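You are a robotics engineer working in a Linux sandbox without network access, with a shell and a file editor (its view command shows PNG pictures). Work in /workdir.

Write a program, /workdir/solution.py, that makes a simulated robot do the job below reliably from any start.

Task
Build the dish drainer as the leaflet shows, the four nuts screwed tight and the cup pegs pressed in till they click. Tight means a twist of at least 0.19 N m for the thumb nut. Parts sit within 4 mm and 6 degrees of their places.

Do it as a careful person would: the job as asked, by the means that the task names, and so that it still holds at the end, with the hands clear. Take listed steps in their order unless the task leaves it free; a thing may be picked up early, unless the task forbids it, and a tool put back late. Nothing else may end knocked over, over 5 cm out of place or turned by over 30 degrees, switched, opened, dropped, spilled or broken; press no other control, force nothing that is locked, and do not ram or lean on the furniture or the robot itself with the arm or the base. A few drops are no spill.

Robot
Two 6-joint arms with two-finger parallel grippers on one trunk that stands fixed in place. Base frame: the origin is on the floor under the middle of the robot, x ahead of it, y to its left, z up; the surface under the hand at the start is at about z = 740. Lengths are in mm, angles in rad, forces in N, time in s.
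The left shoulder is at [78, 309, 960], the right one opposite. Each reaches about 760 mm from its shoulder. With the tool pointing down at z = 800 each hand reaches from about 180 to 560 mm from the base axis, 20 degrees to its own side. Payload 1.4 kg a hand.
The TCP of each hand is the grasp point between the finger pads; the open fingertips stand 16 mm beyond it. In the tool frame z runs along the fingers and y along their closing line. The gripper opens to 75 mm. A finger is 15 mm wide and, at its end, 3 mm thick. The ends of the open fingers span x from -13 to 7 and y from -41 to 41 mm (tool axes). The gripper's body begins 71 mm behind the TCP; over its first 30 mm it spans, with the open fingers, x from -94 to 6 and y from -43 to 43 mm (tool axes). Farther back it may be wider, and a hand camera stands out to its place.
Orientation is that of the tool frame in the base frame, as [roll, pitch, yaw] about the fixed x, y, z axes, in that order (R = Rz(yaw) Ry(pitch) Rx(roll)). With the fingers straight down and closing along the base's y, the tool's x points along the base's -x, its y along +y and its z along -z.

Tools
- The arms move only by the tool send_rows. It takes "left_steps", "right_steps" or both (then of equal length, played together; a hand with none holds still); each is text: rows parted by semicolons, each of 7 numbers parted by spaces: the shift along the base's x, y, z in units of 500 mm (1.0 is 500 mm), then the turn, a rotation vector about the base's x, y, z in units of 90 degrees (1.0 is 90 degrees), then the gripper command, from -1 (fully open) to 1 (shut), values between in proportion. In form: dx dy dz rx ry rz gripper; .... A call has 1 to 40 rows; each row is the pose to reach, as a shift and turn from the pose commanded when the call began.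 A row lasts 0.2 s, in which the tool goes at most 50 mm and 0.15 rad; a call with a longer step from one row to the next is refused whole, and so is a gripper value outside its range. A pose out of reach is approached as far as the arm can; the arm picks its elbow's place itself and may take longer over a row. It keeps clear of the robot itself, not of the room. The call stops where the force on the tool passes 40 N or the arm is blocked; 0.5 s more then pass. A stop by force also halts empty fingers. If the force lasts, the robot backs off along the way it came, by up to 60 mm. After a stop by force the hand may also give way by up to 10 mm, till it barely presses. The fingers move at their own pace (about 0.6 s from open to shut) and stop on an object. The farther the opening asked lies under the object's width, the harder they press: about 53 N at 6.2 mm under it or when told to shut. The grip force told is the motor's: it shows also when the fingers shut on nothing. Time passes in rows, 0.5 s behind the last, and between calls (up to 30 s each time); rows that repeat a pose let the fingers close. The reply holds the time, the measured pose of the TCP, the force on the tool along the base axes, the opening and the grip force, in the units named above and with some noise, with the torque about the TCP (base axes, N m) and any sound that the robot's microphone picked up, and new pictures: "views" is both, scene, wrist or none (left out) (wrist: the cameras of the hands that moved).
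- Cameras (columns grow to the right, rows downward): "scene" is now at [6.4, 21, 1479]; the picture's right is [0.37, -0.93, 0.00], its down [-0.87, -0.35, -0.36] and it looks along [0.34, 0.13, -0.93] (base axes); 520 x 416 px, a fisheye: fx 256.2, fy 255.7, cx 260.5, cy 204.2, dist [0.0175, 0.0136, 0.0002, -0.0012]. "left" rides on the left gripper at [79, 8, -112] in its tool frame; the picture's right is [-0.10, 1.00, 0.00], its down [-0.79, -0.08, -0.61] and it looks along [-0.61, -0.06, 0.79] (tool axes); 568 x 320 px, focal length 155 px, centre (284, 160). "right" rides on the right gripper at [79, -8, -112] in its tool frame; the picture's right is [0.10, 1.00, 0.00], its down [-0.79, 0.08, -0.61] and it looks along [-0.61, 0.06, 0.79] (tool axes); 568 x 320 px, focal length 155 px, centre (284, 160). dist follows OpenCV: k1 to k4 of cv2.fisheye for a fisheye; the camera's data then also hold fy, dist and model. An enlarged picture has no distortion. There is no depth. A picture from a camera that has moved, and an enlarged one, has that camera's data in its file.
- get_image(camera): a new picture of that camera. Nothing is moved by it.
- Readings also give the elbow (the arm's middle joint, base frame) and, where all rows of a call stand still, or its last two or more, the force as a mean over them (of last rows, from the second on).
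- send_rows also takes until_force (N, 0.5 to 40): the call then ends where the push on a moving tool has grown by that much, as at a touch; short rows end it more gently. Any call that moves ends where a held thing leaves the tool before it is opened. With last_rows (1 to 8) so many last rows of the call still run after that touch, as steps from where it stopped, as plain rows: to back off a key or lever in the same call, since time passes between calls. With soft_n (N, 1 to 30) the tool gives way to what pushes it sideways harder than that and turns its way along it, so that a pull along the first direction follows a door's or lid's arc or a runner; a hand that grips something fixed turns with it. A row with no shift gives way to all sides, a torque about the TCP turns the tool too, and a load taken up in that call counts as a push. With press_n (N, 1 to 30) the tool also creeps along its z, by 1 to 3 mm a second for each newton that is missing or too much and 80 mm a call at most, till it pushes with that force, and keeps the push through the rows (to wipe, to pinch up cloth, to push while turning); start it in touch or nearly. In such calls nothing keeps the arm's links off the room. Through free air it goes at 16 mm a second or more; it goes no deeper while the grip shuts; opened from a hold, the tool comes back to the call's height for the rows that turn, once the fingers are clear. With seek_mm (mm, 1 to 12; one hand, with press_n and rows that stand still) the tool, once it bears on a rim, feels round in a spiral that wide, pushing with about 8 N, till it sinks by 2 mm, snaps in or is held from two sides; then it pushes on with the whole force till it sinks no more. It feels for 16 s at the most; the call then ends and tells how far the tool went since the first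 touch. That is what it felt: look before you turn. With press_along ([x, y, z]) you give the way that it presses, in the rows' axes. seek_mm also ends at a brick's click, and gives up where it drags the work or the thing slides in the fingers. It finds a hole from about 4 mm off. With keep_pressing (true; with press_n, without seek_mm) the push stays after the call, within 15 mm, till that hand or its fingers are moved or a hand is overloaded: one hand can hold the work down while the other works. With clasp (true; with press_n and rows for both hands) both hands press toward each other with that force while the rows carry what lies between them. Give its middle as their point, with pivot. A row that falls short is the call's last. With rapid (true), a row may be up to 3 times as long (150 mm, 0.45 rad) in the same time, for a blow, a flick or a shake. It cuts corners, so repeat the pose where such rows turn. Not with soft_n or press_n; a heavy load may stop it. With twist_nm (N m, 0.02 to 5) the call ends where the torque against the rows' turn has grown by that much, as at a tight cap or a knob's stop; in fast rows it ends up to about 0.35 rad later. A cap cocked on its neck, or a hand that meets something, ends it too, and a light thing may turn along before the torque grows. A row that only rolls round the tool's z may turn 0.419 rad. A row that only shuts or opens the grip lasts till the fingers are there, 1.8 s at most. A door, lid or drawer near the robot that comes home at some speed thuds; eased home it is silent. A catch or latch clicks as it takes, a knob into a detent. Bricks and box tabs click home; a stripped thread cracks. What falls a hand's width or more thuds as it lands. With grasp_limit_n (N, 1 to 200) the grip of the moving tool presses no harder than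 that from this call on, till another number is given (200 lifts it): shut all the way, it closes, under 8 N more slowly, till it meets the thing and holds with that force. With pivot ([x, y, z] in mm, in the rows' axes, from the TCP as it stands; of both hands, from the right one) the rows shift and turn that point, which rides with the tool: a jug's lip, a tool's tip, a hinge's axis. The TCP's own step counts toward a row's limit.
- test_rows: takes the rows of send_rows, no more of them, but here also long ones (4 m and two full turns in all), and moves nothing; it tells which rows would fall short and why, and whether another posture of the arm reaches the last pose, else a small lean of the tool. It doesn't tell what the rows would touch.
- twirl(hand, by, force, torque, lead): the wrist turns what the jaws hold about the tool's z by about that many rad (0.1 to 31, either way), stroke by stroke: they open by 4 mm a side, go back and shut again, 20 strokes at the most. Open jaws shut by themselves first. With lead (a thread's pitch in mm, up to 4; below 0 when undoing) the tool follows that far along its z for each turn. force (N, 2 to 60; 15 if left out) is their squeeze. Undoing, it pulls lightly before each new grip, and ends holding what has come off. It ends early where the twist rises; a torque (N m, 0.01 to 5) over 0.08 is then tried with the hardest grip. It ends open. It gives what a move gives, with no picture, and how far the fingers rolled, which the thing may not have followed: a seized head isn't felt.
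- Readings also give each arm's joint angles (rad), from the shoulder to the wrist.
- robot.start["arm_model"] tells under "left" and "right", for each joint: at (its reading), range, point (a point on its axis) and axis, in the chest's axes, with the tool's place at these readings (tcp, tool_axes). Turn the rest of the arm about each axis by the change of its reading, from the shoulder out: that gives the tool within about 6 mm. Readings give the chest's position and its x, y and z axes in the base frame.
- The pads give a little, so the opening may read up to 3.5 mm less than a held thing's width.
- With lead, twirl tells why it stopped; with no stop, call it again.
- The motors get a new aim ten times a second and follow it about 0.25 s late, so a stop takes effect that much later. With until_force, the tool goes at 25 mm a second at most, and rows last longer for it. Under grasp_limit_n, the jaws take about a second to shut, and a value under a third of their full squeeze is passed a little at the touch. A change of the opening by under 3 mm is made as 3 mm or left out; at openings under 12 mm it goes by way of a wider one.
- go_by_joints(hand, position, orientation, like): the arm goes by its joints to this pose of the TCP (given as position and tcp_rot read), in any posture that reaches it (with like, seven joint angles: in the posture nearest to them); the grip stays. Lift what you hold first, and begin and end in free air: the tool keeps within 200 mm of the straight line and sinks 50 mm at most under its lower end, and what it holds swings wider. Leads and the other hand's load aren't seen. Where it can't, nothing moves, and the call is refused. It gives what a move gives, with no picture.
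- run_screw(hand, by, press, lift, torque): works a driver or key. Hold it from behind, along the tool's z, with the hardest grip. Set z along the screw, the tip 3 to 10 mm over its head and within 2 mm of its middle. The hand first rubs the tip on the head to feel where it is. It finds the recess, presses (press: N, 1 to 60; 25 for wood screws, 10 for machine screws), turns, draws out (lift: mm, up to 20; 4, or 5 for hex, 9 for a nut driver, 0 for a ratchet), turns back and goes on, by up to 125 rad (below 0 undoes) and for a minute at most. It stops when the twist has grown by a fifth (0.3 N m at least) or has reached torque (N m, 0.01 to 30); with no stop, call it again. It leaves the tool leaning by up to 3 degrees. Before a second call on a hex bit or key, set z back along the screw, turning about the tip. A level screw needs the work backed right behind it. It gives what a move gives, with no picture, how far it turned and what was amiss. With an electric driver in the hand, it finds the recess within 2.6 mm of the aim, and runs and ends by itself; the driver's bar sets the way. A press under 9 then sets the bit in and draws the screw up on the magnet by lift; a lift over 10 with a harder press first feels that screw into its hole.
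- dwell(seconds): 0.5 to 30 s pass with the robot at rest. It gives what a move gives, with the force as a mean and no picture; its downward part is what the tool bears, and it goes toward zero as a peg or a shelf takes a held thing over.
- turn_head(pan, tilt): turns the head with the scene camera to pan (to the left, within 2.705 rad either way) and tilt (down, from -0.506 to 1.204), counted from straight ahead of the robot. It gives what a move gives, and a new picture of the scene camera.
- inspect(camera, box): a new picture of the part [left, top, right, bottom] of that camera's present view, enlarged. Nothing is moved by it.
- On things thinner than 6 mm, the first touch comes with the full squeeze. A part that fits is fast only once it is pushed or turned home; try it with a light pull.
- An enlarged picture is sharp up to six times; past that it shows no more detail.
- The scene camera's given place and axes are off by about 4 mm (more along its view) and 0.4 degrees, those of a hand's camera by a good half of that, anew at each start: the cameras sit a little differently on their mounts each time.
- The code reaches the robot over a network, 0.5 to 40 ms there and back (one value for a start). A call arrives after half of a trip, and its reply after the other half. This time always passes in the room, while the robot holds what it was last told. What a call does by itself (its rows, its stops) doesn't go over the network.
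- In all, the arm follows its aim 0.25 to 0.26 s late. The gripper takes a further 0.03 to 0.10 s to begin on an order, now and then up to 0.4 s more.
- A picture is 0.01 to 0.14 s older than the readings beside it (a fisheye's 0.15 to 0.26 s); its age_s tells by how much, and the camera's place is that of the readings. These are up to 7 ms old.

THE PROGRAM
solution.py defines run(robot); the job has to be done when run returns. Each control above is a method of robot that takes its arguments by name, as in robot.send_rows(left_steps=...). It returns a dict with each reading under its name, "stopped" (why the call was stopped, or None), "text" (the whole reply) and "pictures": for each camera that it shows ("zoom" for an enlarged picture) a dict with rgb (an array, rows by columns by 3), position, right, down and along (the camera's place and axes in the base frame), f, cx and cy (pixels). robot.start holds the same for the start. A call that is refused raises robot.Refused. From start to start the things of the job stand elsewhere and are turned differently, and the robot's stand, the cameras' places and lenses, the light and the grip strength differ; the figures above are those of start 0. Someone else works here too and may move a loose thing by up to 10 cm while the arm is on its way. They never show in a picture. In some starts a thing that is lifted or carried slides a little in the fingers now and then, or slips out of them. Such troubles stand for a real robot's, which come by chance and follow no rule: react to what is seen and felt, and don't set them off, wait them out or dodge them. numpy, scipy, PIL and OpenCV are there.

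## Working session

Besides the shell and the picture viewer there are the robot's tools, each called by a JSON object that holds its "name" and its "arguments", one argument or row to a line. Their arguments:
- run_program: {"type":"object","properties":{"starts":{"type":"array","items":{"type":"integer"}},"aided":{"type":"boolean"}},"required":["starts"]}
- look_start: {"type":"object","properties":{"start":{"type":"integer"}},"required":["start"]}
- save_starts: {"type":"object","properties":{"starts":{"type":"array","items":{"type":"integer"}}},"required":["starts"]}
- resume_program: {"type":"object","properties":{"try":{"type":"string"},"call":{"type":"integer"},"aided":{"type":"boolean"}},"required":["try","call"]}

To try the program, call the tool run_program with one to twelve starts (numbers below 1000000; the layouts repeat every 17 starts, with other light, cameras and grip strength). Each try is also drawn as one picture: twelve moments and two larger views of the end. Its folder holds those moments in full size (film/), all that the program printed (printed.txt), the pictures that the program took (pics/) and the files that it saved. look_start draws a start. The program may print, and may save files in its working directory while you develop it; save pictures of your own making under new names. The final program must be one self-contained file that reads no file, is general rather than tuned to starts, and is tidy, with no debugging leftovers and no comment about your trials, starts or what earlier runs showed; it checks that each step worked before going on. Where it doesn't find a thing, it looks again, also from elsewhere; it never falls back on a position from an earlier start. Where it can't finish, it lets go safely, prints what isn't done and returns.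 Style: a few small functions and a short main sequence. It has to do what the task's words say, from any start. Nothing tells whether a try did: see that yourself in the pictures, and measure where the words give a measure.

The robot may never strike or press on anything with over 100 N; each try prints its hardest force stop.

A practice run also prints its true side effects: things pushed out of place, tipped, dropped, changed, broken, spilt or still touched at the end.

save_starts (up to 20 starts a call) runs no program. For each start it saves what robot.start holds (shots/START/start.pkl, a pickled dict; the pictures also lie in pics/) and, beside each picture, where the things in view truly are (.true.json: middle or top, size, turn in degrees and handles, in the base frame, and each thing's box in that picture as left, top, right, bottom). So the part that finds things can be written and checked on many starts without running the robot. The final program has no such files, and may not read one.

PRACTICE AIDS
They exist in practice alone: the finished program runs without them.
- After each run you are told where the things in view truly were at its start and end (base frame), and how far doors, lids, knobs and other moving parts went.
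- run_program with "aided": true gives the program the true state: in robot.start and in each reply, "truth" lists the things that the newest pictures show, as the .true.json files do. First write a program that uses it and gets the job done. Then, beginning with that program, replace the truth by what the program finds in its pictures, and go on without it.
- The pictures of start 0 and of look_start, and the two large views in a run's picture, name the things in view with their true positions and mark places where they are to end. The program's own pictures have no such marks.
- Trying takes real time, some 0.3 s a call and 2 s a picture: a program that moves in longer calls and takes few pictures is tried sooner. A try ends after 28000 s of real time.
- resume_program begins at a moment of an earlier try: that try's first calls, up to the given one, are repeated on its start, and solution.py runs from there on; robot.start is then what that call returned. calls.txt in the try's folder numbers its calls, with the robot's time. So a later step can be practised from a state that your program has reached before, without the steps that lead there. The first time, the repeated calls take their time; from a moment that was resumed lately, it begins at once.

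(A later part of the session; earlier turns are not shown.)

```bash
cd /workdir && ls && mkdir -p bak_054 && cp src/*.py bak_054/ && for s in 103 104 105 107 110 111 112 113 115 116 118 128; do echo "== $s"; grep -h -E "SETBACK|VERDICT|STOPPED|SHORT|Traceback" runs/054_start$s/debug.txt | cut -c1-200 | uniq | head -14; done
```

```text
arm0.py
arm1.py
ba.py
bak_041
bak_043
bak_052
bak_053
dbg.sh
debug.txt
dev.py
dev2.py
dev3.py
dry.py
dryall.sh
e1.py
exp1.py
exp10.py
exp11.py
exp12.py
exp2.py
exp20.py
exp21.py
exp22.py
exp3.py
exp30.py
exp31.py
exp32.py
exp33.py
exp4.py
exp5.py
exp6.py
exp7.py
exp8.py
exp9.py
jl.py
kin.py
lib.py
looks.pkl
meas.py
mk.sh
mont.py
pegs.py
pegs2.py
pics
probe.npy
rp.py
runs
sh.py
shots
show.sh
solution.py
src
start0
sub.py
sv.py
t1.py
t10.py
t11.py
t12.py
t13.py
t14.py
t15.py
t16.py
t17.py
t2.py
t20.py
t21.py
t22.py
t23.py
t24.py
t25.py
t3.py
t30.py
t31.py
t4.py
t5.py
t6.py
t7.py
t8.py
t9.py
ts.py
v
x1.py
== 103
SETBACK the rail is not where it was ['<lambda>', 'build', 'do_step', 'add_part', 'carry', 'take', 'approach', 'g', 'look_at'] 218
VERDICT 15 of 17: rail 0.2/0, rail 1.0/0, tall 1.4/0, tall 2.0/1, tall 1.4/0, low  1.0/0, low  1.0/0, low  1.0/0, pot 1.4/0, divi 1.4/0/y-2, nut 1.4/0, nut 1.4/0, nut 1.0/0, nut 1.0/0, peg 0.2/0
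== 104
VERDICT 15 of 17: rail 0.8/0, rail 0.4/0, tall 0.5/0, tall 1.5/2, tall 1.4/2, low  1.1/0, low  0.5/0, low  1.1/2, pot 0.6/0, divi 1.3/0, nut 1.2/0, nut 0.5/0, nut 0.9/0, nut 0.4/0, peg 1.3/0
== 105
VERDICT 15 of 17: rail 1.0/0, rail 0.4/0, tall 0.8/0, tall 0.3/0, tall 1.7/0, low  1.7/4, low  1.8/4, low  2.1/4, pot 0.5/0, divi 1.7/0, nut 0.4/0, nut 0.6/0, nut 0.2/0, nut 0.9/0, peg 1.2/0
== 107
SETBACK the nut is not where it was ['<lambda>', 'build', 'do_step', 'slide_aside', 'carry', 'take', 'approach', 'g', 'look_at'] 112
VERDICT 15 of 17: rail 0.9/0, rail 1.0/0, tall 0.5/0, tall 1.7/1, tall 1.6/2, low  0.5/0, low  2.0/4, low  0.7/0, pot 0.5/0, divi 1.5/0, nut 0.5/0, nut 0.4/0, nut 0.4/0, nut 0.4/0, peg 1.3/1
== 110
SETBACK the rail is not where it was ['<lambda>', 'build', 'do_step', 'add_part', 'carry', 'take', 'approach', 'g', 'look_at'] 222
SETBACK the rail is not where it was ['<lambda>', 'build', 'do_step', 'add_part', 'carry', 'take', 'approach', 'g', 'look_at'] 412
STOPPED stopped in row 4 (left hand): the held thing left the tool; the commanded pose is now the measured one
SETBACK the pot is not in the left hand ['<lambda>', 'build', 'do_step', 'add_part', 'carry', 'give', 'travel', 'move', 'go', 'slide', 'glide', '_logged', 'send'] 1677
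SETBACK no pot is to be found ['<lambda>', 'build', 'do_step', 'add_part'] 1780
SETBACK no pot is to be found ['<lambda>', 'build', 'do_step', 'add_part'] 1880
SETBACK no pot is to be found ['<lambda>', 'build', 'do_step', 'add_part'] 1980
SETBACK no pot is to be found ['<lambda>', 'build', 'do_step', 'add_part'] 2080
SETBACK no pot is to be found ['<lambda>', 'build', 'do_step', 'add_part'] 2180
SETBACK no pot is to be found ['<lambda>', 'build', 'do_step', 'add_part'] 2280
VERDICT 13 of 17: rail 0.6/0, rail 0.3/0, tall 3.1/4, tall 3.8/4, tall 3.5/4, low  0.6/0, low  2.4/4, low  1.1/1, pot 510.0/90 BAD(383.0, 497.0, 768.0), divi 327.2/0/y-5 BAD(419.0, -293.0, 790.0), nut
== 111
SETBACK the rail is not where it was ['<lambda>', 'build', 'do_step', 'add_part', 'carry', 'take', 'approach', 'g', 'look_at'] 183
SETBACK the rail is not where it was ['<lambda>', 'build', 'do_step', 'add_part', 'carry', 'take', 'approach', 'g', 'look_at'] 260
SETBACK the hoop holder is not where it was ['<lambda>', 'build', 'do_step', 'add_part', 'carry', 'take', 'approach', 'g', 'look_at'] 1334
VERDICT 15 of 17: rail 1.0/0, rail 1.3/0, tall 0.7/0, tall 3.7/3, tall 1.2/0, low  2.2/0, low  0.8/1, low  1.6/0, pot 0.7/0, divi 1.5/0, nut 1.4/0, nut 1.7/0, nut 0.7/0, nut 1.6/0, peg 0.8/0
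== 112
STOPPED stopped in row 5 (left hand): the held thing left the tool; the commanded pose is now the measured one
SETBACK the rail is not in the left hand ['<lambda>', 'build', 'do_step', 'add_part', 'carry', 'give', 'travel', 'move', 'go', 'slide', 'glide', '_logged', 'send'] 221
VERDICT 15 of 17: rail 0.2/0, rail 0.4/0, tall 0.5/0, tall 0.7/1, tall 0.6/0, low  0.7/0, low  0.5/0, low  1.0/1, pot 0.3/0, divi 1.3/0, nut 0.7/0, nut 0.7/0, nut 0.3/0, nut 0.3/0, peg 0.7/0
== 113
SETBACK the nut is not where it was ['<lambda>', 'build', 'do_step', 'add_part', 'carry', 'take', 'approach', 'g', 'look_at'] 817
STOPPED stopped in row 7 (right hand): the held thing left the tool; the commanded pose is now the measured one
SETBACK the tall hoop is not in the right hand ['<lambda>', 'build', 'do_step', 'add_part', 'carry', 'take', 'go', 'slide', 'glide', '_logged', 'send'] 1229
VERDICT 15 of 17: rail 0.3/0, rail 0.2/0, tall 0.8/0, tall 1.7/1, tall 0.7/0, low  0.8/0, low  0.8/0, low  0.8/0, pot 0.6/0, divi 2.0/0, nut 0.6/0, nut 0.4/0, nut 0.4/0, nut 0.4/0, peg 0.3/0
== 115
SHORT : row 1 (row 1: the arm would meet the robot's body; short by 5.0 mm and 0.0 rad) 131
SETBACK the left arm falls short of [204.  65. 764.] ['<lambda>', 'build', 'do_step', 'slide_aside', 'drag', 'settle', '_logged', 'send'] 131
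SHORT : row 4 (row 4: the arm would meet the robot's body; short by 6.0 mm and 0.0 rad) 134
SETBACK the rail is not where it was ['<lambda>', 'build', 'do_step', 'add_part', 'carry', 'take', 'approach', 'g', 'look_at'] 153
VERDICT 15 of 17: rail 0.9/0, rail 1.0/0, tall 0.9/0, tall 0.7/0, tall 1.4/0, low  1.2/2, low  0.4/0, low  2.0/4, pot 0.5/0, divi 0.6/0, nut 1.5/0, nut 0.7/0, nut 1.6/0, nut 0.6/0, peg 0.9/0
== 116
VERDICT 15 of 17: rail 0.2/0, rail 1.4/0, tall 1.4/2, tall 0.7/0, tall 1.6/0, low  0.9/0, low  1.1/0, low  1.0/0, pot 1.2/0, divi 2.2/0, nut 1.2/0, nut 1.2/0, nut 1.2/0, nut 1.3/0, peg 0.9/0
== 118
SHORT : row 1 (row 1: the arm would meet the robot's body; short by 4.0 mm and 0.0 rad) 197
SETBACK the right arm falls short of [211.  26. 767.] ['<lambda>', 'build', 'do_step', 'slide_aside', 'drag', 'settle', '_logged', 'send'] 197
SHORT : row 3 (row 3: the arm would meet the robot's body; short by 5.0 mm and 0.0 rad) 201
SETBACK the rail is not where it was ['<lambda>', 'build', 'do_step', 'add_part', 'carry', 'take', 'approach', 'g', 'look_at'] 219
SETBACK the nut is not seen where it was ['<lambda>', 'build', 'do_step', 'screw', 'approach', 'g', 'look_at'] 1121
SETBACK the low hoop is not seen where it was ['<lambda>', 'build', 'do_step', 'add_part', 'carry', 'take', 'approach', 'g', 'look_at'] 1506
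VERDICT 15 of 17: rail 0.3/0, rail 1.0/0, tall 0.7/0, tall 0.4/0, tall 1.7/2, low  1.2/0, low  1.3/0, low  0.6/0, pot 2.3/0, divi 3.7/0, nut 0.7/0, nut 0.7/0, nut 0.7/0, nut 0.4/0, peg 1.4/0
== 128
SETBACK the rail is not where it was ['<lambda>', 'build', 'do_step', 'add_part', 'carry', 'take', 'approach', 'g', 'look_at'] 144
SETBACK the nut is not where it was ['<lambda>', 'build', 'do_step', 'add_part', 'carry', 'take', 'approach', 'g', 'look_at'] 269
SETBACK the nut or its place is not to be seen ['<lambda>', 'build', 'do_step', 'add_part', 'carry', 'give', 'insert', 'line_up', 'g', 'sight'] 861
SETBACK the nut or its place is not to be seen ['<lambda>', 'build', 'give', 'insert', 'line_up', 'g', 'sight'] 884
SETBACK the nut or its place is not to be seen ['<lambda>', 'build', 'give', 'insert', 'line_up', 'g', 'sight'] 959
SETBACK the nut or its place is not to be seen ['<lambda>', 'build', 'give', 'insert', 'give', 'line_up', 'g', 'sight'] 1162
SHORT : row 4 (row 4: the arm would meet the robot's body; short by 5.0 mm and 0.0 rad) 1164
SETBACK the nut or its place is not to be seen ['<lambda>', 'build', 'give', 'line_up', 'g', 'sight'] 1183
SETBACK the nut or its place is not to be seen ['<lambda>', 'build', 'give', 'line_up', 'g', 'sight'] 1204
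SHORT : row 5 (row 5: the arm would meet the robot's body; short by 3.0 mm and 0.0 rad) 1206
SETBACK the nut or its place is not to be seen ['<lambda>', 'build', 'give', 'line_up', 'g', 'sight'] 1225
SETBACK the nut or its place is not to be seen ['<lambda>', 'give', 'line_up', 'g', 'sight'] 1233
VERDICT 5 of 17: rail 0.2/0, rail 0.9/0, nut 1.0/0, nut 0.6/0, nut 0.4/0
```

```bash
cd /workdir && wc src/*.py dev3.py && cat src/a_geom.py src/b_shapes.py src/c_vision.py
```

```text
  160   720  4768 src/a_geom.py
  152   971  7196 src/b_shapes.py
  247  1551 12227 src/c_vision.py
  178  1043  8846 src/d_hand.py
  157  1057  8139 src/e_survey.py
  293  2189 16742 src/f_plan.py
  157   969  7994 src/g_world.py
  418  2564 19624 src/h_skills.py
  150   781  6407 src/i_main.py
  107   439  6164 dev3.py
 2019 12284 98107 total
import collections
import contextlib
import functools
import heapq
import itertools
import re

import cv2
import numpy as np
from scipy import ndimage
from scipy.spatial import ConvexHull
from scipy.spatial.transform import Rotation

TABLE_Z = 740.0
UP = np.array([0.0, 0.0, 1.0])
MM = np.array([1, 1, 1, 100, 100, 100])  # weighs a shift and a turn alike
SIDE = {"left": 1, "right": -1}


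class Trouble(Exception):
    """A step did not work out."""


# ---------------------------------------------------------------- poses

def frame(position=(0, 0, 0), rotation=None):
    T = np.eye(4)
    T[:3, 3] = position
    if rotation is not None:
        T[:3, :3] = rotation
    return T


def rot(vector):
    return Rotation.from_rotvec(vector).as_matrix()


def rotvec(matrix):
    return Rotation.from_matrix(matrix[:3, :3]).as_rotvec()


def rx(a):
    c, s = np.cos(a), np.sin(a)
    return np.array([[1, 0, 0], [0, c, -s], [0, s, c]])


def ry(a):
    c, s = np.cos(a), np.sin(a)
    return np.array([[c, 0, s], [0, 1, 0], [-s, 0, c]])


def rz(a):
    c, s = np.cos(a), np.sin(a)
    return np.array([[c, -s, 0], [s, c, 0], [0, 0, 1]])


def inv(T):
    return frame(-T[:3, :3].T @ T[:3, 3], T[:3, :3].T)


def apply(T, points):
    return np.asarray(points, float) @ T[:3, :3].T + T[:3, 3]


def shifted(T, shift):
    return frame(shift) @ T


def raised(T, height):
    return shifted(T, (0, 0, height))


def turned(T, vector, about):
    R = rot(vector)
    return frame(about + R @ (T[:3, 3] - about), R @ T[:3, :3])


def nudged(T, step):
    """T moved by six numbers along and about its own axes."""
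    return T @ frame(step[:3], rot(step[3:]))


def gap(A, B):
    """The six numbers that nudge A to B."""
    D = inv(A) @ B
    return np.r_[D[:3, 3], rotvec(D)]


def on_table(x, y, yaw=0.0):
    return frame((x, y, TABLE_Z), rz(yaw))


def yaw_of(T):
    return np.arctan2(T[1, 0], T[0, 0])


def norm(v):
    return np.linalg.norm(v, axis=-1)


def unit(v):
    return v / np.maximum(norm(v), 1e-9)[..., None]


def wrap(a, period=2 * np.pi):
    return (a + period / 2) % period - period / 2


# ---------------------------------------------------------------- arm kinematics

UPPER_ARM, FOREARM, FOREARM_BEND = 264.0, np.hypot(245, 60), np.arctan2(60, 245)
WRIST_DROP, WRIST_TO_TCP = 74.0, np.array([44.0, 0.0, 166.3])
JOINT_RANGE = np.array([[-2.58, 3.01], [-1.53, 2.05], [0.035, 3.05], [-1.535, 1.535], [0.035, 3.1], [-2.059, 2.059]])
DOWN = np.diag([-1.0, 1.0, -1.0])


def shoulder(hand):
    return np.array([60.0, 300.0 * SIDE[hand], 960.0])


def chain(hand, q):
    """A point on each joint's axis, the axes, and the tool's pose."""
    s, quarter = SIDE[hand], np.pi / 2
    R1 = rz(-s * q[0])
    R2 = R1 @ ry(q[1])
    R3 = R2 @ ry(q[2] - quarter)
    R4 = R3 @ ry(q[3] - quarter)
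    R5 = R4 @ rx(s * (q[4] - quarter))
    R6 = R5 @ rz(s * q[5]) @ DOWN
    points = np.cumsum([shoulder(hand), R1[:, 0] * 20, R2[:, 2] * UPPER_ARM, R3 @ (245, 0, 60),
                        -R4[:, 2] * WRIST_DROP, np.zeros(3)], axis=0)
    axes = np.array([-s * UP, R1[:, 1], R1[:, 1], R1[:, 1], s * R4[:, 0], s * R5[:, 2]])
    return points, axes, frame(points[5] + R6 @ WRIST_TO_TCP, R6)


def joints_for(hand, T):
    """The joint angles, elbow up, that give one or many poses of the tool; not numbers where it is too far."""
    s = SIDE[hand]
    x, y, z = np.moveaxis(T[..., :3, 3] - T[..., :3, :3] @ WRIST_TO_TCP - shoulder(hand), -1, 0)
    heading, M = np.arctan2(y, x), T[..., :3, :3] @ DOWN
    cos, sin = np.cos(heading)[..., None], np.sin(heading)[..., None]
    ahead, aside = cos * M[..., 0, :] + sin * M[..., 1, :], cos * M[..., 1, :] - sin * M[..., 0, :]
    pitch, roll = np.arctan2(ahead[..., 2], M[..., 2, 2]), -np.arcsin(np.clip(aside[..., 2], -1, 1))
    r, z = np.hypot(x, y) - 20 + WRIST_DROP * np.sin(pitch), z + WRIST_DROP * np.cos(pitch)
    c = (r * r + z * z - UPPER_ARM ** 2 - FOREARM ** 2) / (2 * UPPER_ARM * FOREARM)
    bend = np.arccos(np.where(abs(c) < 1, c, np.nan))
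    lift = np.arctan2(r, z) - np.arctan2(FOREARM * np.sin(bend), UPPER_ARM + FOREARM * c)
    elbow = bend + FOREARM_BEND
    return np.stack([-s * heading, lift, elbow, pitch - lift - elbow + np.pi, s * roll + np.pi / 2,
                     s * np.arctan2(aside[..., 0], aside[..., 1])], -1)


def strain(q, margin=0.08):
    """A cost for coming near a joint's limit or a straight elbow; infinite beyond them."""
    room, bend = np.minimum(q - JOINT_RANGE[:, 0], JOINT_RANGE[:, 1] - q), q[..., 2] - FOREARM_BEND
    cost = 10 * (np.maximum(0.3 - room, 0) ** 2).sum(-1) + 5 * np.maximum(0.85 - bend, 0) ** 2
    cost += 30 * np.maximum(0.55 - bend, 0) ** 2
    return np.where((room.min(-1) > margin) & (bend > 0.22 + margin), cost, np.inf)


# ---------------------------------------------------------------- shapes of the kit (mm, foot at z = 0)

COLOURS = {"table": (165, 152, 128), "tray": (60, 68, 77), "wood": (160, 118, 66), "hole": (38, 26, 14),
           "pit": (22, 25, 28), "teal": (30, 135, 122), "white": (180, 176, 172), "steel": (150, 145, 142),
           "black": (30, 30, 30), "robot": (55, 53, 52), "shade": (112, 108, 100), "chalk": (152, 149, 146)}
PAINT = {name: i for i, name in enumerate(COLOURS)}


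class Solid:
    """A convex piece of a part. Its outline is matched in pictures if it is traced."""

    def __init__(self, points, paint, traced=True, bulk=True):
        self.paint, self.traced, self.bulk = PAINT[paint], traced, bulk
        hull = ConvexHull(np.asarray(points, float))
        self.planes, face = np.unique(hull.equations.round(4) + 0.0, axis=0, return_inverse=True)
        face = face.ravel()
        edges = [(*np.delete(hull.simplices[i], k), face[i], face[j]) for i, others in enumerate(hull.neighbors)
                 for k, j in enumerate(others) if i < j and face[i] != face[j]]
        edges = np.array(edges)
        self.ends, self.faces = hull.points[edges[:, :2]], edges[:, 2:]
        self.corners = hull.points[hull.vertices]
        self.centre = (self.corners.min(0) + self.corners.max(0)) / 2
        self.radius = norm(self.corners - self.centre).max()


def corners(x, y, z):
    return np.array(list(itertools.product(x, y, z)), float)


def lathe(x, y, profile, sides=24):
    """Points of a round body about an upright axis, from (radius, height) pairs."""
    a = np.arange(sides) * 2 * np.pi / sides
    grow = 2 / (1 + np.cos(np.pi / sides))
    return np.vstack([np.c_[x + grow * r * np.cos(a), y + grow * r * np.sin(a), np.full(sides, z)] for r, z in profile])


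def spot(x, y, z, radius, paint="hole", traced=True):
    """The mouth of a hole."""
    return Solid(lathe(x, y, [(radius, z - 0.02), (radius, z + 0.02)], 16 if radius < 10 else 36), paint, traced, bulk=False)


def rod(a, b, radius, sides=12):
    a, b = np.array(a, float), np.array(b, float)
    axis = unit(b - a)
    u = unit(np.cross(axis, (1, 0, 0) if abs(axis[0]) < 0.9 else (0, 1, 0)))
    ring = lathe(0, 0, [(radius, 0)], sides) @ np.array([u, np.cross(axis, u), axis])
    return np.vstack([a + ring, b + ring])


def rounded_box(x, y, z, r):
    steps = [(0, 1, 1), (0.3, 0.3, 1)]
    cuts = {p for step in steps for p in itertools.permutations(step)}
    return np.vstack([corners(*[(lo + r * c, hi - r * c) for (lo, hi), c in zip((x, y, z), cut)]) for cut in cuts])


FLOOR, RIM_TOP, STUD_TOP, SOCKET_TOP, RING_TOP = 8.8, 16.0, 40.3, 24.0, 18.0
RAIL_Y, STUD_X = (78.0, -2.0), 125.0
SOCKETS = [(-110.0, -66.0), (-45.0, -66.0), (20.0, -66.0)]
RING = (100.0, -66.0)
HOOP_X = [-85.0, -51.0, -17.0, 17.0, 51.0, 85.0]
RAIL_HEIGHT, THREAD, HOOP_SPAN = 20.0, 6.2, 80.0
HOLDER_TOP, PEG_HOLDER_TOP = 34.0, 20.0
PLATE_X, PLATE_Z, PLATE_MARGIN = 165.0, (785.0, 840.0), 14.0


def base_shape():
    solids = [Solid(corners((-150, 150), (-110, 110), (0, FLOOR)), "tray", False)]
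    for s in (-1, 1):
        solids.append(Solid(corners((-150, 150), (s * 106, s * 110), (0, RIM_TOP)), "tray"))
        solids.append(Solid(corners((s * 146, s * 150), (-110, 110), (0, RIM_TOP)), "tray"))
        for y in RAIL_Y:
            solids.append(Solid(lathe(s * STUD_X, y, [(3, FLOOR), (3, 28)], 12), "tray", False))
            solids.append(Solid(lathe(s * STUD_X, y, [(3, 28), (3, STUD_TOP - 1), (2, STUD_TOP)], 16), "steel"))
    for x, y in SOCKETS:
        solids += [Solid(lathe(x, y, [(11, FLOOR), (11, SOCKET_TOP - 1)]), "tray", False), spot(x, y, SOCKET_TOP - 1, 6.3, "pit")]
    return solids + [Solid(lathe(*RING, [(33, FLOOR), (33, RING_TOP)]), "tray", False)]


def rail_shape():
    holes = [spot(x, 0, z, 3.4) for x in [-STUD_X, STUD_X] + HOOP_X for z in (0, RAIL_HEIGHT)]
    return [Solid(corners((-140, 140), (-12, 12), (0, RAIL_HEIGHT)), "wood")] + holes


def nut_shape():
    return [Solid(lathe(0, 0, [(12.2, 0), (12.7, 0.6), (12.7, 13.4), (12.2, 14)]), "black")]


def hoop_shape(height, paint):
    solids, wire = [Solid(rounded_box((-6, 6), (-27.6, 27.6), (height - 13, height), 2), paint)], height - 6.5
    for s in (-1, 1):
        y = s * HOOP_SPAN / 2
        bend = [(0, y, wire - 10), (0, y - s * 3, wire - 3), (0, y - s * 10, wire), (0, y - s * 13, wire)]
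        solids.append(Solid(rod((0, y, 0), bend[0], 2.5), "steel"))
        solids += [Solid(rod(a, b, 2.5, 6), "steel", False) for a, b in zip(bend, bend[1:])]
    return solids


def peg_shape():
    return [Solid(lathe(0, 0, [(6, 0), (6, 14)]), "wood"), Solid(lathe(0, 0, [(8, 14), (8, 85)]), "wood"),
            Solid(lathe(0, 0, [(8.3, 85), (8.3, 95.5), (4.6, 99.3)]), "teal")]


def pot_shape():
    return [Solid(lathe(0, 0, [(28, 0), (28, 80)], 36), "white"), spot(0, 0, 80, 25.5, "shade")]


def divider_shape():
    return [Solid(lathe(0, 0, [(23.4, 0), (23.4, 3.7)], 32), "teal"),
            Solid(corners((-20.6, 20.6), (-1.3, 1.3), (3, 73.5)), "teal"),
            Solid(rounded_box((-10.6, 10.6), (-5.7, 5.7), (73.5, 99), 2), "teal")]


def hoop_holder_shape():
    holes = [spot(42 * (i - 2.5), s * HOOP_SPAN / 2, HOLDER_TOP, 3.4, traced=False) for i in range(6) for s in (-1, 1)]
    return [Solid(corners((-125, 125), (-55, 55), (0, HOLDER_TOP)), "wood")] + holes


def peg_holder_shape():
    return [Solid(corners((-80, 80), (-30, 30), (0, PEG_HOLDER_TOP)), "wood")]


def finger_shape(s):
    """One finger, in the tool frame, with its pad at y = 0."""
    sections = [((-3.6, 3.2), 1.5, 16), ((-7, 6), 2.5, 14.8), ((-27, 5.3), 7.6, -11), ((-48.5, 6.3), 24.5, -53),
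                ((-40, 5), 12, -22), ((-94, 6), 20, -42), ((-94, 6), 24, -58)]
    cuts = [corners(x, (0, s * thick), (z,)) for x, thick, z in sections]
    return [Solid(np.vstack(cuts[:3]), "robot"), Solid(np.vstack(cuts[2:4]), "robot"), Solid(np.vstack(cuts[4:]), "robot", False)]


def palm_shape():
    """The gripper's body, the wrist behind it and the camera on its rod."""
    return [Solid(corners((-94, 6), (-48, 48), (-85, -55)), "robot", False),
            Solid(lathe(-44, 0, [(32, -200), (32, -85)], 12), "robot", False),
            Solid(corners((-44, 80), (-12, 12), (-128, -118)), "robot", False),
            Solid(corners((0, 26), (-22, 22), (-13, 13)) @ ry(0.91).T + (80, 0, -113), "robot", False)]


def trunk_shape():
    """The plate that carries the arms, and the arms' feet."""
    feet = [Solid(lathe(*shoulder(hand)[:2], [(72, PLATE_Z[1]), (72, 990)], 12), "robot", False) for hand in SIDE]
    return feet + [Solid(corners((-200, PLATE_X), (-450, 450), PLATE_Z), "robot", False, bulk=False)]


SHAPES = {"base": base_shape(), "rail": rail_shape(), "nut": nut_shape(), "tall hoop": hoop_shape(121, "teal"),
          "low hoop": hoop_shape(86, "chalk"), "peg": peg_shape(), "pot": pot_shape(), "divider": divider_shape(),
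          "hoop holder": hoop_holder_shape(), "peg holder": peg_holder_shape(),
          "trunk": trunk_shape(),
          "finger+": finger_shape(1), "finger-": finger_shape(-1), "palm": palm_shape()}
ROUND = ("nut", "peg", "pot")
SLENDER = ("tall hoop", "low hoop", "peg")


# ---------------------------------------------------------------- matching the shapes to pictures

class Body:
    """Something with a pose: on its own, or riding on a parent."""

    def __init__(self, kind, local, parent=None):
        self.kind, self.solids = kind, SHAPES.get(kind, [])
        self.local, self.parent = local, parent

    @property
    def pose(self):
        return self.local if self.parent is None else self.parent.pose @ self.local

    @property
    def place(self):
        return self.pose[:3, 3]

    def put(self, pose, parent=None):
        self.local, self.parent = (pose if parent is None else inv(parent.pose) @ pose), parent

    def rides_on(self, other):
        return self is other or (self.parent is not None and self.parent.rides_on(other))


def camera_pose(picture):
    axes = np.column_stack([picture["right"], picture["down"], picture["along"]])
    return frame(picture["position"], Rotation.from_matrix(axes).as_matrix())


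TINT = np.array([[1 / 3, 1 / 3, 1 / 3], [1.5, 0, -1.5], [-1, 2, -1]])


def tint(rgb):
    """Log brightness and two hue measures, weighted so that shadows count for little."""
    return np.log(np.asarray(rgb, np.float32) + 12) @ TINT.T.astype(np.float32)


PAINT_TINT = tint(list(COLOURS.values()))


class View:
    """A pinhole picture and the body that stands for its camera."""

    def __init__(self, picture, camera):
        self.camera, self.rgb = camera, picture["rgb"]
        self.f, self.centre = picture["f"], np.array([picture["cx"], picture["cy"]]) - 0.5
        self.size = np.array(self.rgb.shape[1::-1])
        self.smooth = cv2.GaussianBlur(self.rgb.astype(np.float32), (0, 0), 0.7)

    def project(self, points):
        p = apply(inv(self.camera.pose), points)
        return self.centre + self.f * p[..., :2] / np.maximum(p[..., 2:], 1e-3), p[..., 2]

    def rays(self, pixels):
        xy = (np.asarray(pixels, float) - self.centre) / self.f
        return unit(np.concatenate([xy, np.ones_like(xy[..., :1])], -1)) @ self.camera.pose[:3, :3].T

    def at_height(self, pixels, z):
        d, o = self.rays(pixels), self.camera.place
        return o + d * (z - o[2]) / d[..., 2:]

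    def holds(self, pixels, margin=2):
        return ((pixels > margin) & (pixels < self.size - 1 - margin)).all(-1)

    def sample(self, pixels):
        p = pixels.astype(np.float32)
        return cv2.remap(self.smooth, p[..., 0], p[..., 1], cv2.INTER_LINEAR, borderMode=cv2.BORDER_REPLICATE)


def cast(bodies, origin, rays):
    """Distance and paint of the first thing that each ray meets."""
    depth, paint = np.full(len(rays), 1e5), np.full(len(rays), PAINT["table"])
    for body in bodies:
        T = inv(body.pose)
        o, d = apply(T, origin), rays @ T[:3, :3].T
        for solid in body.solids:
            v = solid.centre - o
            near = np.nonzero(v @ v - (d @ v) ** 2 < solid.radius ** 2)[0]
            if not len(near):
                continue
            rate = d[near] @ solid.planes[:, :3].T + 1e-12
            t = -(solid.planes[:, :3] @ o + solid.planes[:, 3]) / rate
            enter, leave = np.where(rate < 0, t, -1e9).max(1), np.where(rate > 0, t, 1e9).min(1)
            hit = (enter < leave) & (enter > 0) & (enter < depth[near])
            depth[near[hit]], paint[near[hit]] = enter[hit], solid.paint
    return depth, paint


def outline(body, view, spacing):
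    """Points along the outlines of a body's solids, about spacing pixels apart, with the way the outline runs."""
    T = body.pose
    eye = apply(inv(T), view.camera.place)
    ends, paints = [np.zeros((0, 2, 3))], []
    for solid in body.solids:
        if solid.traced:
            front = (solid.planes[:, :3] @ eye + solid.planes[:, 3] > 0)[solid.faces]
            e = solid.ends[front[:, 0] != front[:, 1]]
            wrong_way = np.cross(e[:, 1] - e[:, 0], e[:, 0] - eye) @ (solid.centre - eye) > 0
            e[wrong_way] = e[wrong_way, ::-1]
            ends.append(e)
            paints += [solid.paint] * len(e)
    ends = np.concatenate(ends)
    run = ends[:, 1] - ends[:, 0]
    length = np.cumsum(np.r_[0, norm(run) * view.f / norm(ends.mean(1) - eye) / spacing])
    marks = np.arange(0.5, length[-1])
    i = np.searchsorted(length, marks) - 1
    points = ends[i, 0] + run[i] * ((marks - length[i]) / np.diff(length)[i])[:, None]
    return apply(T, points), unit(run[i]) @ T[:3, :3].T, np.array(paints, int)[i]


class Edges:
    """The stretches of a body's outline that a view should show, and the change of colour across each."""

    def __init__(self, body, view, scene, spacing=4.0):
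        self.body, self.view = body, view
        points, run, paint = outline(body, view, spacing)
        pixels, depth = view.project(points)
        keep = (depth > 20) & view.holds(pixels)
        points, run, paint, pixels = points[keep], run[keep], paint[keep], pixels[keep]
        across = unit(view.project(points + 0.2 * run)[0] - pixels)[:, ::-1] * (1, -1)
        eye = view.camera.place
        depth, seen = cast(scene, eye, view.rays(np.vstack([pixels + k * across for k in (-0.5, 0.5, 2.5)])))
        depth, seen, distance = depth.reshape(3, -1), seen.reshape(3, -1), norm(points - eye)
        keep = ((seen[0] == paint) & (seen[1] != paint) & (seen[1] == seen[2]) & (depth[0] > distance - 12)
                & (depth[1] > distance - 2.5 * distance / view.f - 1))
        change = PAINT_TINT[seen[1]] - PAINT_TINT[paint]
        keep &= norm(change) > 0.3
        self.points, self.across, self.change = apply(inv(body.pose), points[keep]), across[keep], change[keep]
        self.per_mm = view.f / distance[keep]

    def pixels(self):
        return self.view.project(apply(self.body.pose, self.points))[0]

    def responses(self, reach):
        """How well the picture shows the expected change of colour, at offsets across the outline."""
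        offsets = np.arange(-reach - 2, reach + 2.5)
        self.start = self.pixels()
        self.colours = self.view.sample(self.start[:, None] + offsets[:, None] * self.across[:, None])
        tints = tint(self.colours)
        step = tints[:, 2:] - tints[:, :-2]
        along = np.einsum("nkc,nc->nk", step, unit(self.change))
        return along * np.clip(along / (norm(step) + 1e-3), 0, 1) / norm(self.change)[:, None]

    def match(self, reach):
        """Finds the picture's edge near each point, to a fraction of a pixel."""
        if not len(self.points):
            self.found, self.good = np.zeros((0, 2)), np.zeros(0, bool)
            return
        response = self.responses(reach)
        inner, rows = response[:, 1:-1], np.arange(len(response))
        peak = (inner >= response[:, :-2]) & (inner >= response[:, 2:])
        score = np.where(peak, np.minimum(inner, 0.5), 0) / (1 + (np.arange(-reach, reach + 1) / (reach + 1)) ** 2)
        k = score.argmax(1)
        near = self.colours[rows[:, None], k[:, None] + np.arange(5)]
        rise = np.maximum(np.einsum("nkc,nc->nk", np.diff(near, axis=1), unit(near[:, 4] - near[:, 0])), 0) ** 2
        offset = k - reach + rise @ np.arange(-1.5, 2) / (rise.sum(1) + 1e-6)
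        self.found, self.good = self.start + offset[:, None] * self.across, score[rows, k] > 0.1

    def misses(self):
        return ((self.found - self.pixels()) * self.across).sum(1)

    def slopes(self, body):
        """How the points move across the outline, in pixels, when a body is nudged."""
        sign = self.body.rides_on(body) - self.view.camera.rides_on(body)
        if not sign:
            return np.zeros((len(self.points), 6))
        world, C, B = apply(self.body.pose, self.points), self.view.camera.pose, body.pose
        p = apply(inv(C), world)
        push = np.c_[self.across, -(self.across * p[:, :2]).sum(1) / p[:, 2]] * (self.view.f / p[:, 2:])
        push = sign * push @ C[:3, :3].T @ B[:3, :3]
        return np.c_[push, np.cross(apply(inv(B), world), push)]


def best_nudge(view, traced, body, steps, scene, blur=1.5, spacing=4.0):
    """Moves a body by that one of the steps which lays the outlines best on the view's edges.
    An outline counts the more, the farther the steps move it."""
    edges = [Edges(b, view, scene, spacing) for b in traced]
    points = np.vstack([apply(e.body.pose, e.points) for e in edges])
    across, change = np.vstack([e.across for e in edges]), np.vstack([e.change for e in edges])
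    if len(points) < 6:
        return
    tints = cv2.GaussianBlur(tint(view.rgb), (0, 0), blur)
    slope = np.concatenate(np.gradient(tints, axis=(1, 0)), axis=2) * 2.5 * blur
    moves = np.tile(np.eye(4), (len(steps), 1, 1))
    moves[:, :3, :3], moves[:, :3, 3] = rot(steps[:, 3:]), steps[:, :3]
    moves = body.pose @ moves @ inv(body.pose)
    to_camera = inv(view.camera.pose) @ (np.linalg.inv(moves) if view.camera.rides_on(body) else moves)
    p = points @ to_camera[:, :3, :3].transpose(0, 2, 1) + to_camera[:, None, :3, 3]
    pixels = view.centre + view.f * p[..., :2] / np.maximum(p[..., 2:], 1)
    u, v = np.moveaxis(np.clip(pixels.round(), 0, view.size - 1).astype(int), -1, 0)
    want = (across[:, :, None] * change[:, None] / norm(change)[:, None, None] ** 2).reshape(-1, 6)
    travel = np.ptp((pixels * across).sum(-1), axis=0)
    weight = np.minimum(travel, 0.6 * np.percentile(travel, 97)) ** 2
    score = (np.clip(np.einsum("snk,nk->sn", slope[v, u], want), -0.2, 0.6) * view.holds(pixels)) @ weight
    score *= 1 - 0.04 * norm(steps / (abs(steps).max(0) + 1e-9))
    body.local = nudged(body.local, steps[score.argmax()])


def lattice(*spans):
    """Steps on a grid: for each of the six numbers (reach, count), or 0."""
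    return np.array(list(itertools.product(*[np.linspace(-s[0], s[0], s[1]) if s else [0.0] for s in spans])))


SNUG = (0.3, 0.3, 0.3, 1e-3, 1e-3, 1e-3)


def loose(body, *spreads):
    """Says how far (mm and rad, in its own axes) a body may lie from where it is now believed to be."""
    return body, body.local, np.ravel(spreads)


def fit(views, traced, slack, scene, reaches=(6, 3, 2), spacing=4.0):
    """Moves the loose bodies in slack till the outlines of the traced bodies lie on the edges in the views.
    Each outline may also be a little too wide or narrow. Returns the share of each that was found,
    and how firmly the pictures fix the first loose body."""
    free, believed, spreads = zip(*slack)
    stiffness = 1 / np.maximum(np.concatenate([*spreads, [0.25] * len(traced)]), 1e-6) ** 2
    for reach in reaches:
        edges = [Edges(body, view, scene, spacing) for view in views for body in traced]
        spans = [round(reach * np.sqrt(max(e.per_mm.sum() / (len(e.points) + 1), 1))) for e in edges]
        for e, span in zip(edges, spans):
            e.match(span)
        spans = np.repeat(spans, [len(e.points) for e in edges])
        good = np.concatenate([e.good for e in edges])
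        rough = np.concatenate([0.5 + 0.15 * e.per_mm for e in edges])
        for width in np.maximum(spans * np.array([[0.6], [0.4], [0.25], [0.15]]), rough):
            miss = np.concatenate([e.misses() for e in edges])
            J = np.vstack([np.column_stack([e.slopes(b) for b in free] + [e.per_mm * (e.body is b) for b in traced])
                           for e in edges])
            weighted = J.T * (good * 0.12 / rough ** 2 / (1 + (miss / width) ** 2) ** 2)
            pull = np.concatenate([gap(body.local, T) for body, T in zip(free, believed)] + [np.zeros(len(traced))])
            step = np.linalg.solve(weighted @ J + np.diag(stiffness), weighted @ miss + stiffness * pull)
            for body, part in zip(free, step[:-len(traced)].reshape(-1, 6)):
                body.local = nudged(body.local, part)
    share = {}
    for body in traced:
        hits = np.concatenate([e.good & (abs(e.misses()) < 1 + 0.5 * e.per_mm) for e in edges if e.body is body])
        share[body] = hits.sum() / max(len(hits), 8)
    return share, (weighted @ J)[:6, :6]


def support(view, body, pose, scene):
    """The share of a body's outline that a view shows, if the body is taken to be at about that pose."""
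    trial = Body(body.kind, pose)
    return fit([view], [trial], [loose(trial, SNUG)], [trial if b is body else b for b in scene], (2,), 2)[0][trial]
```

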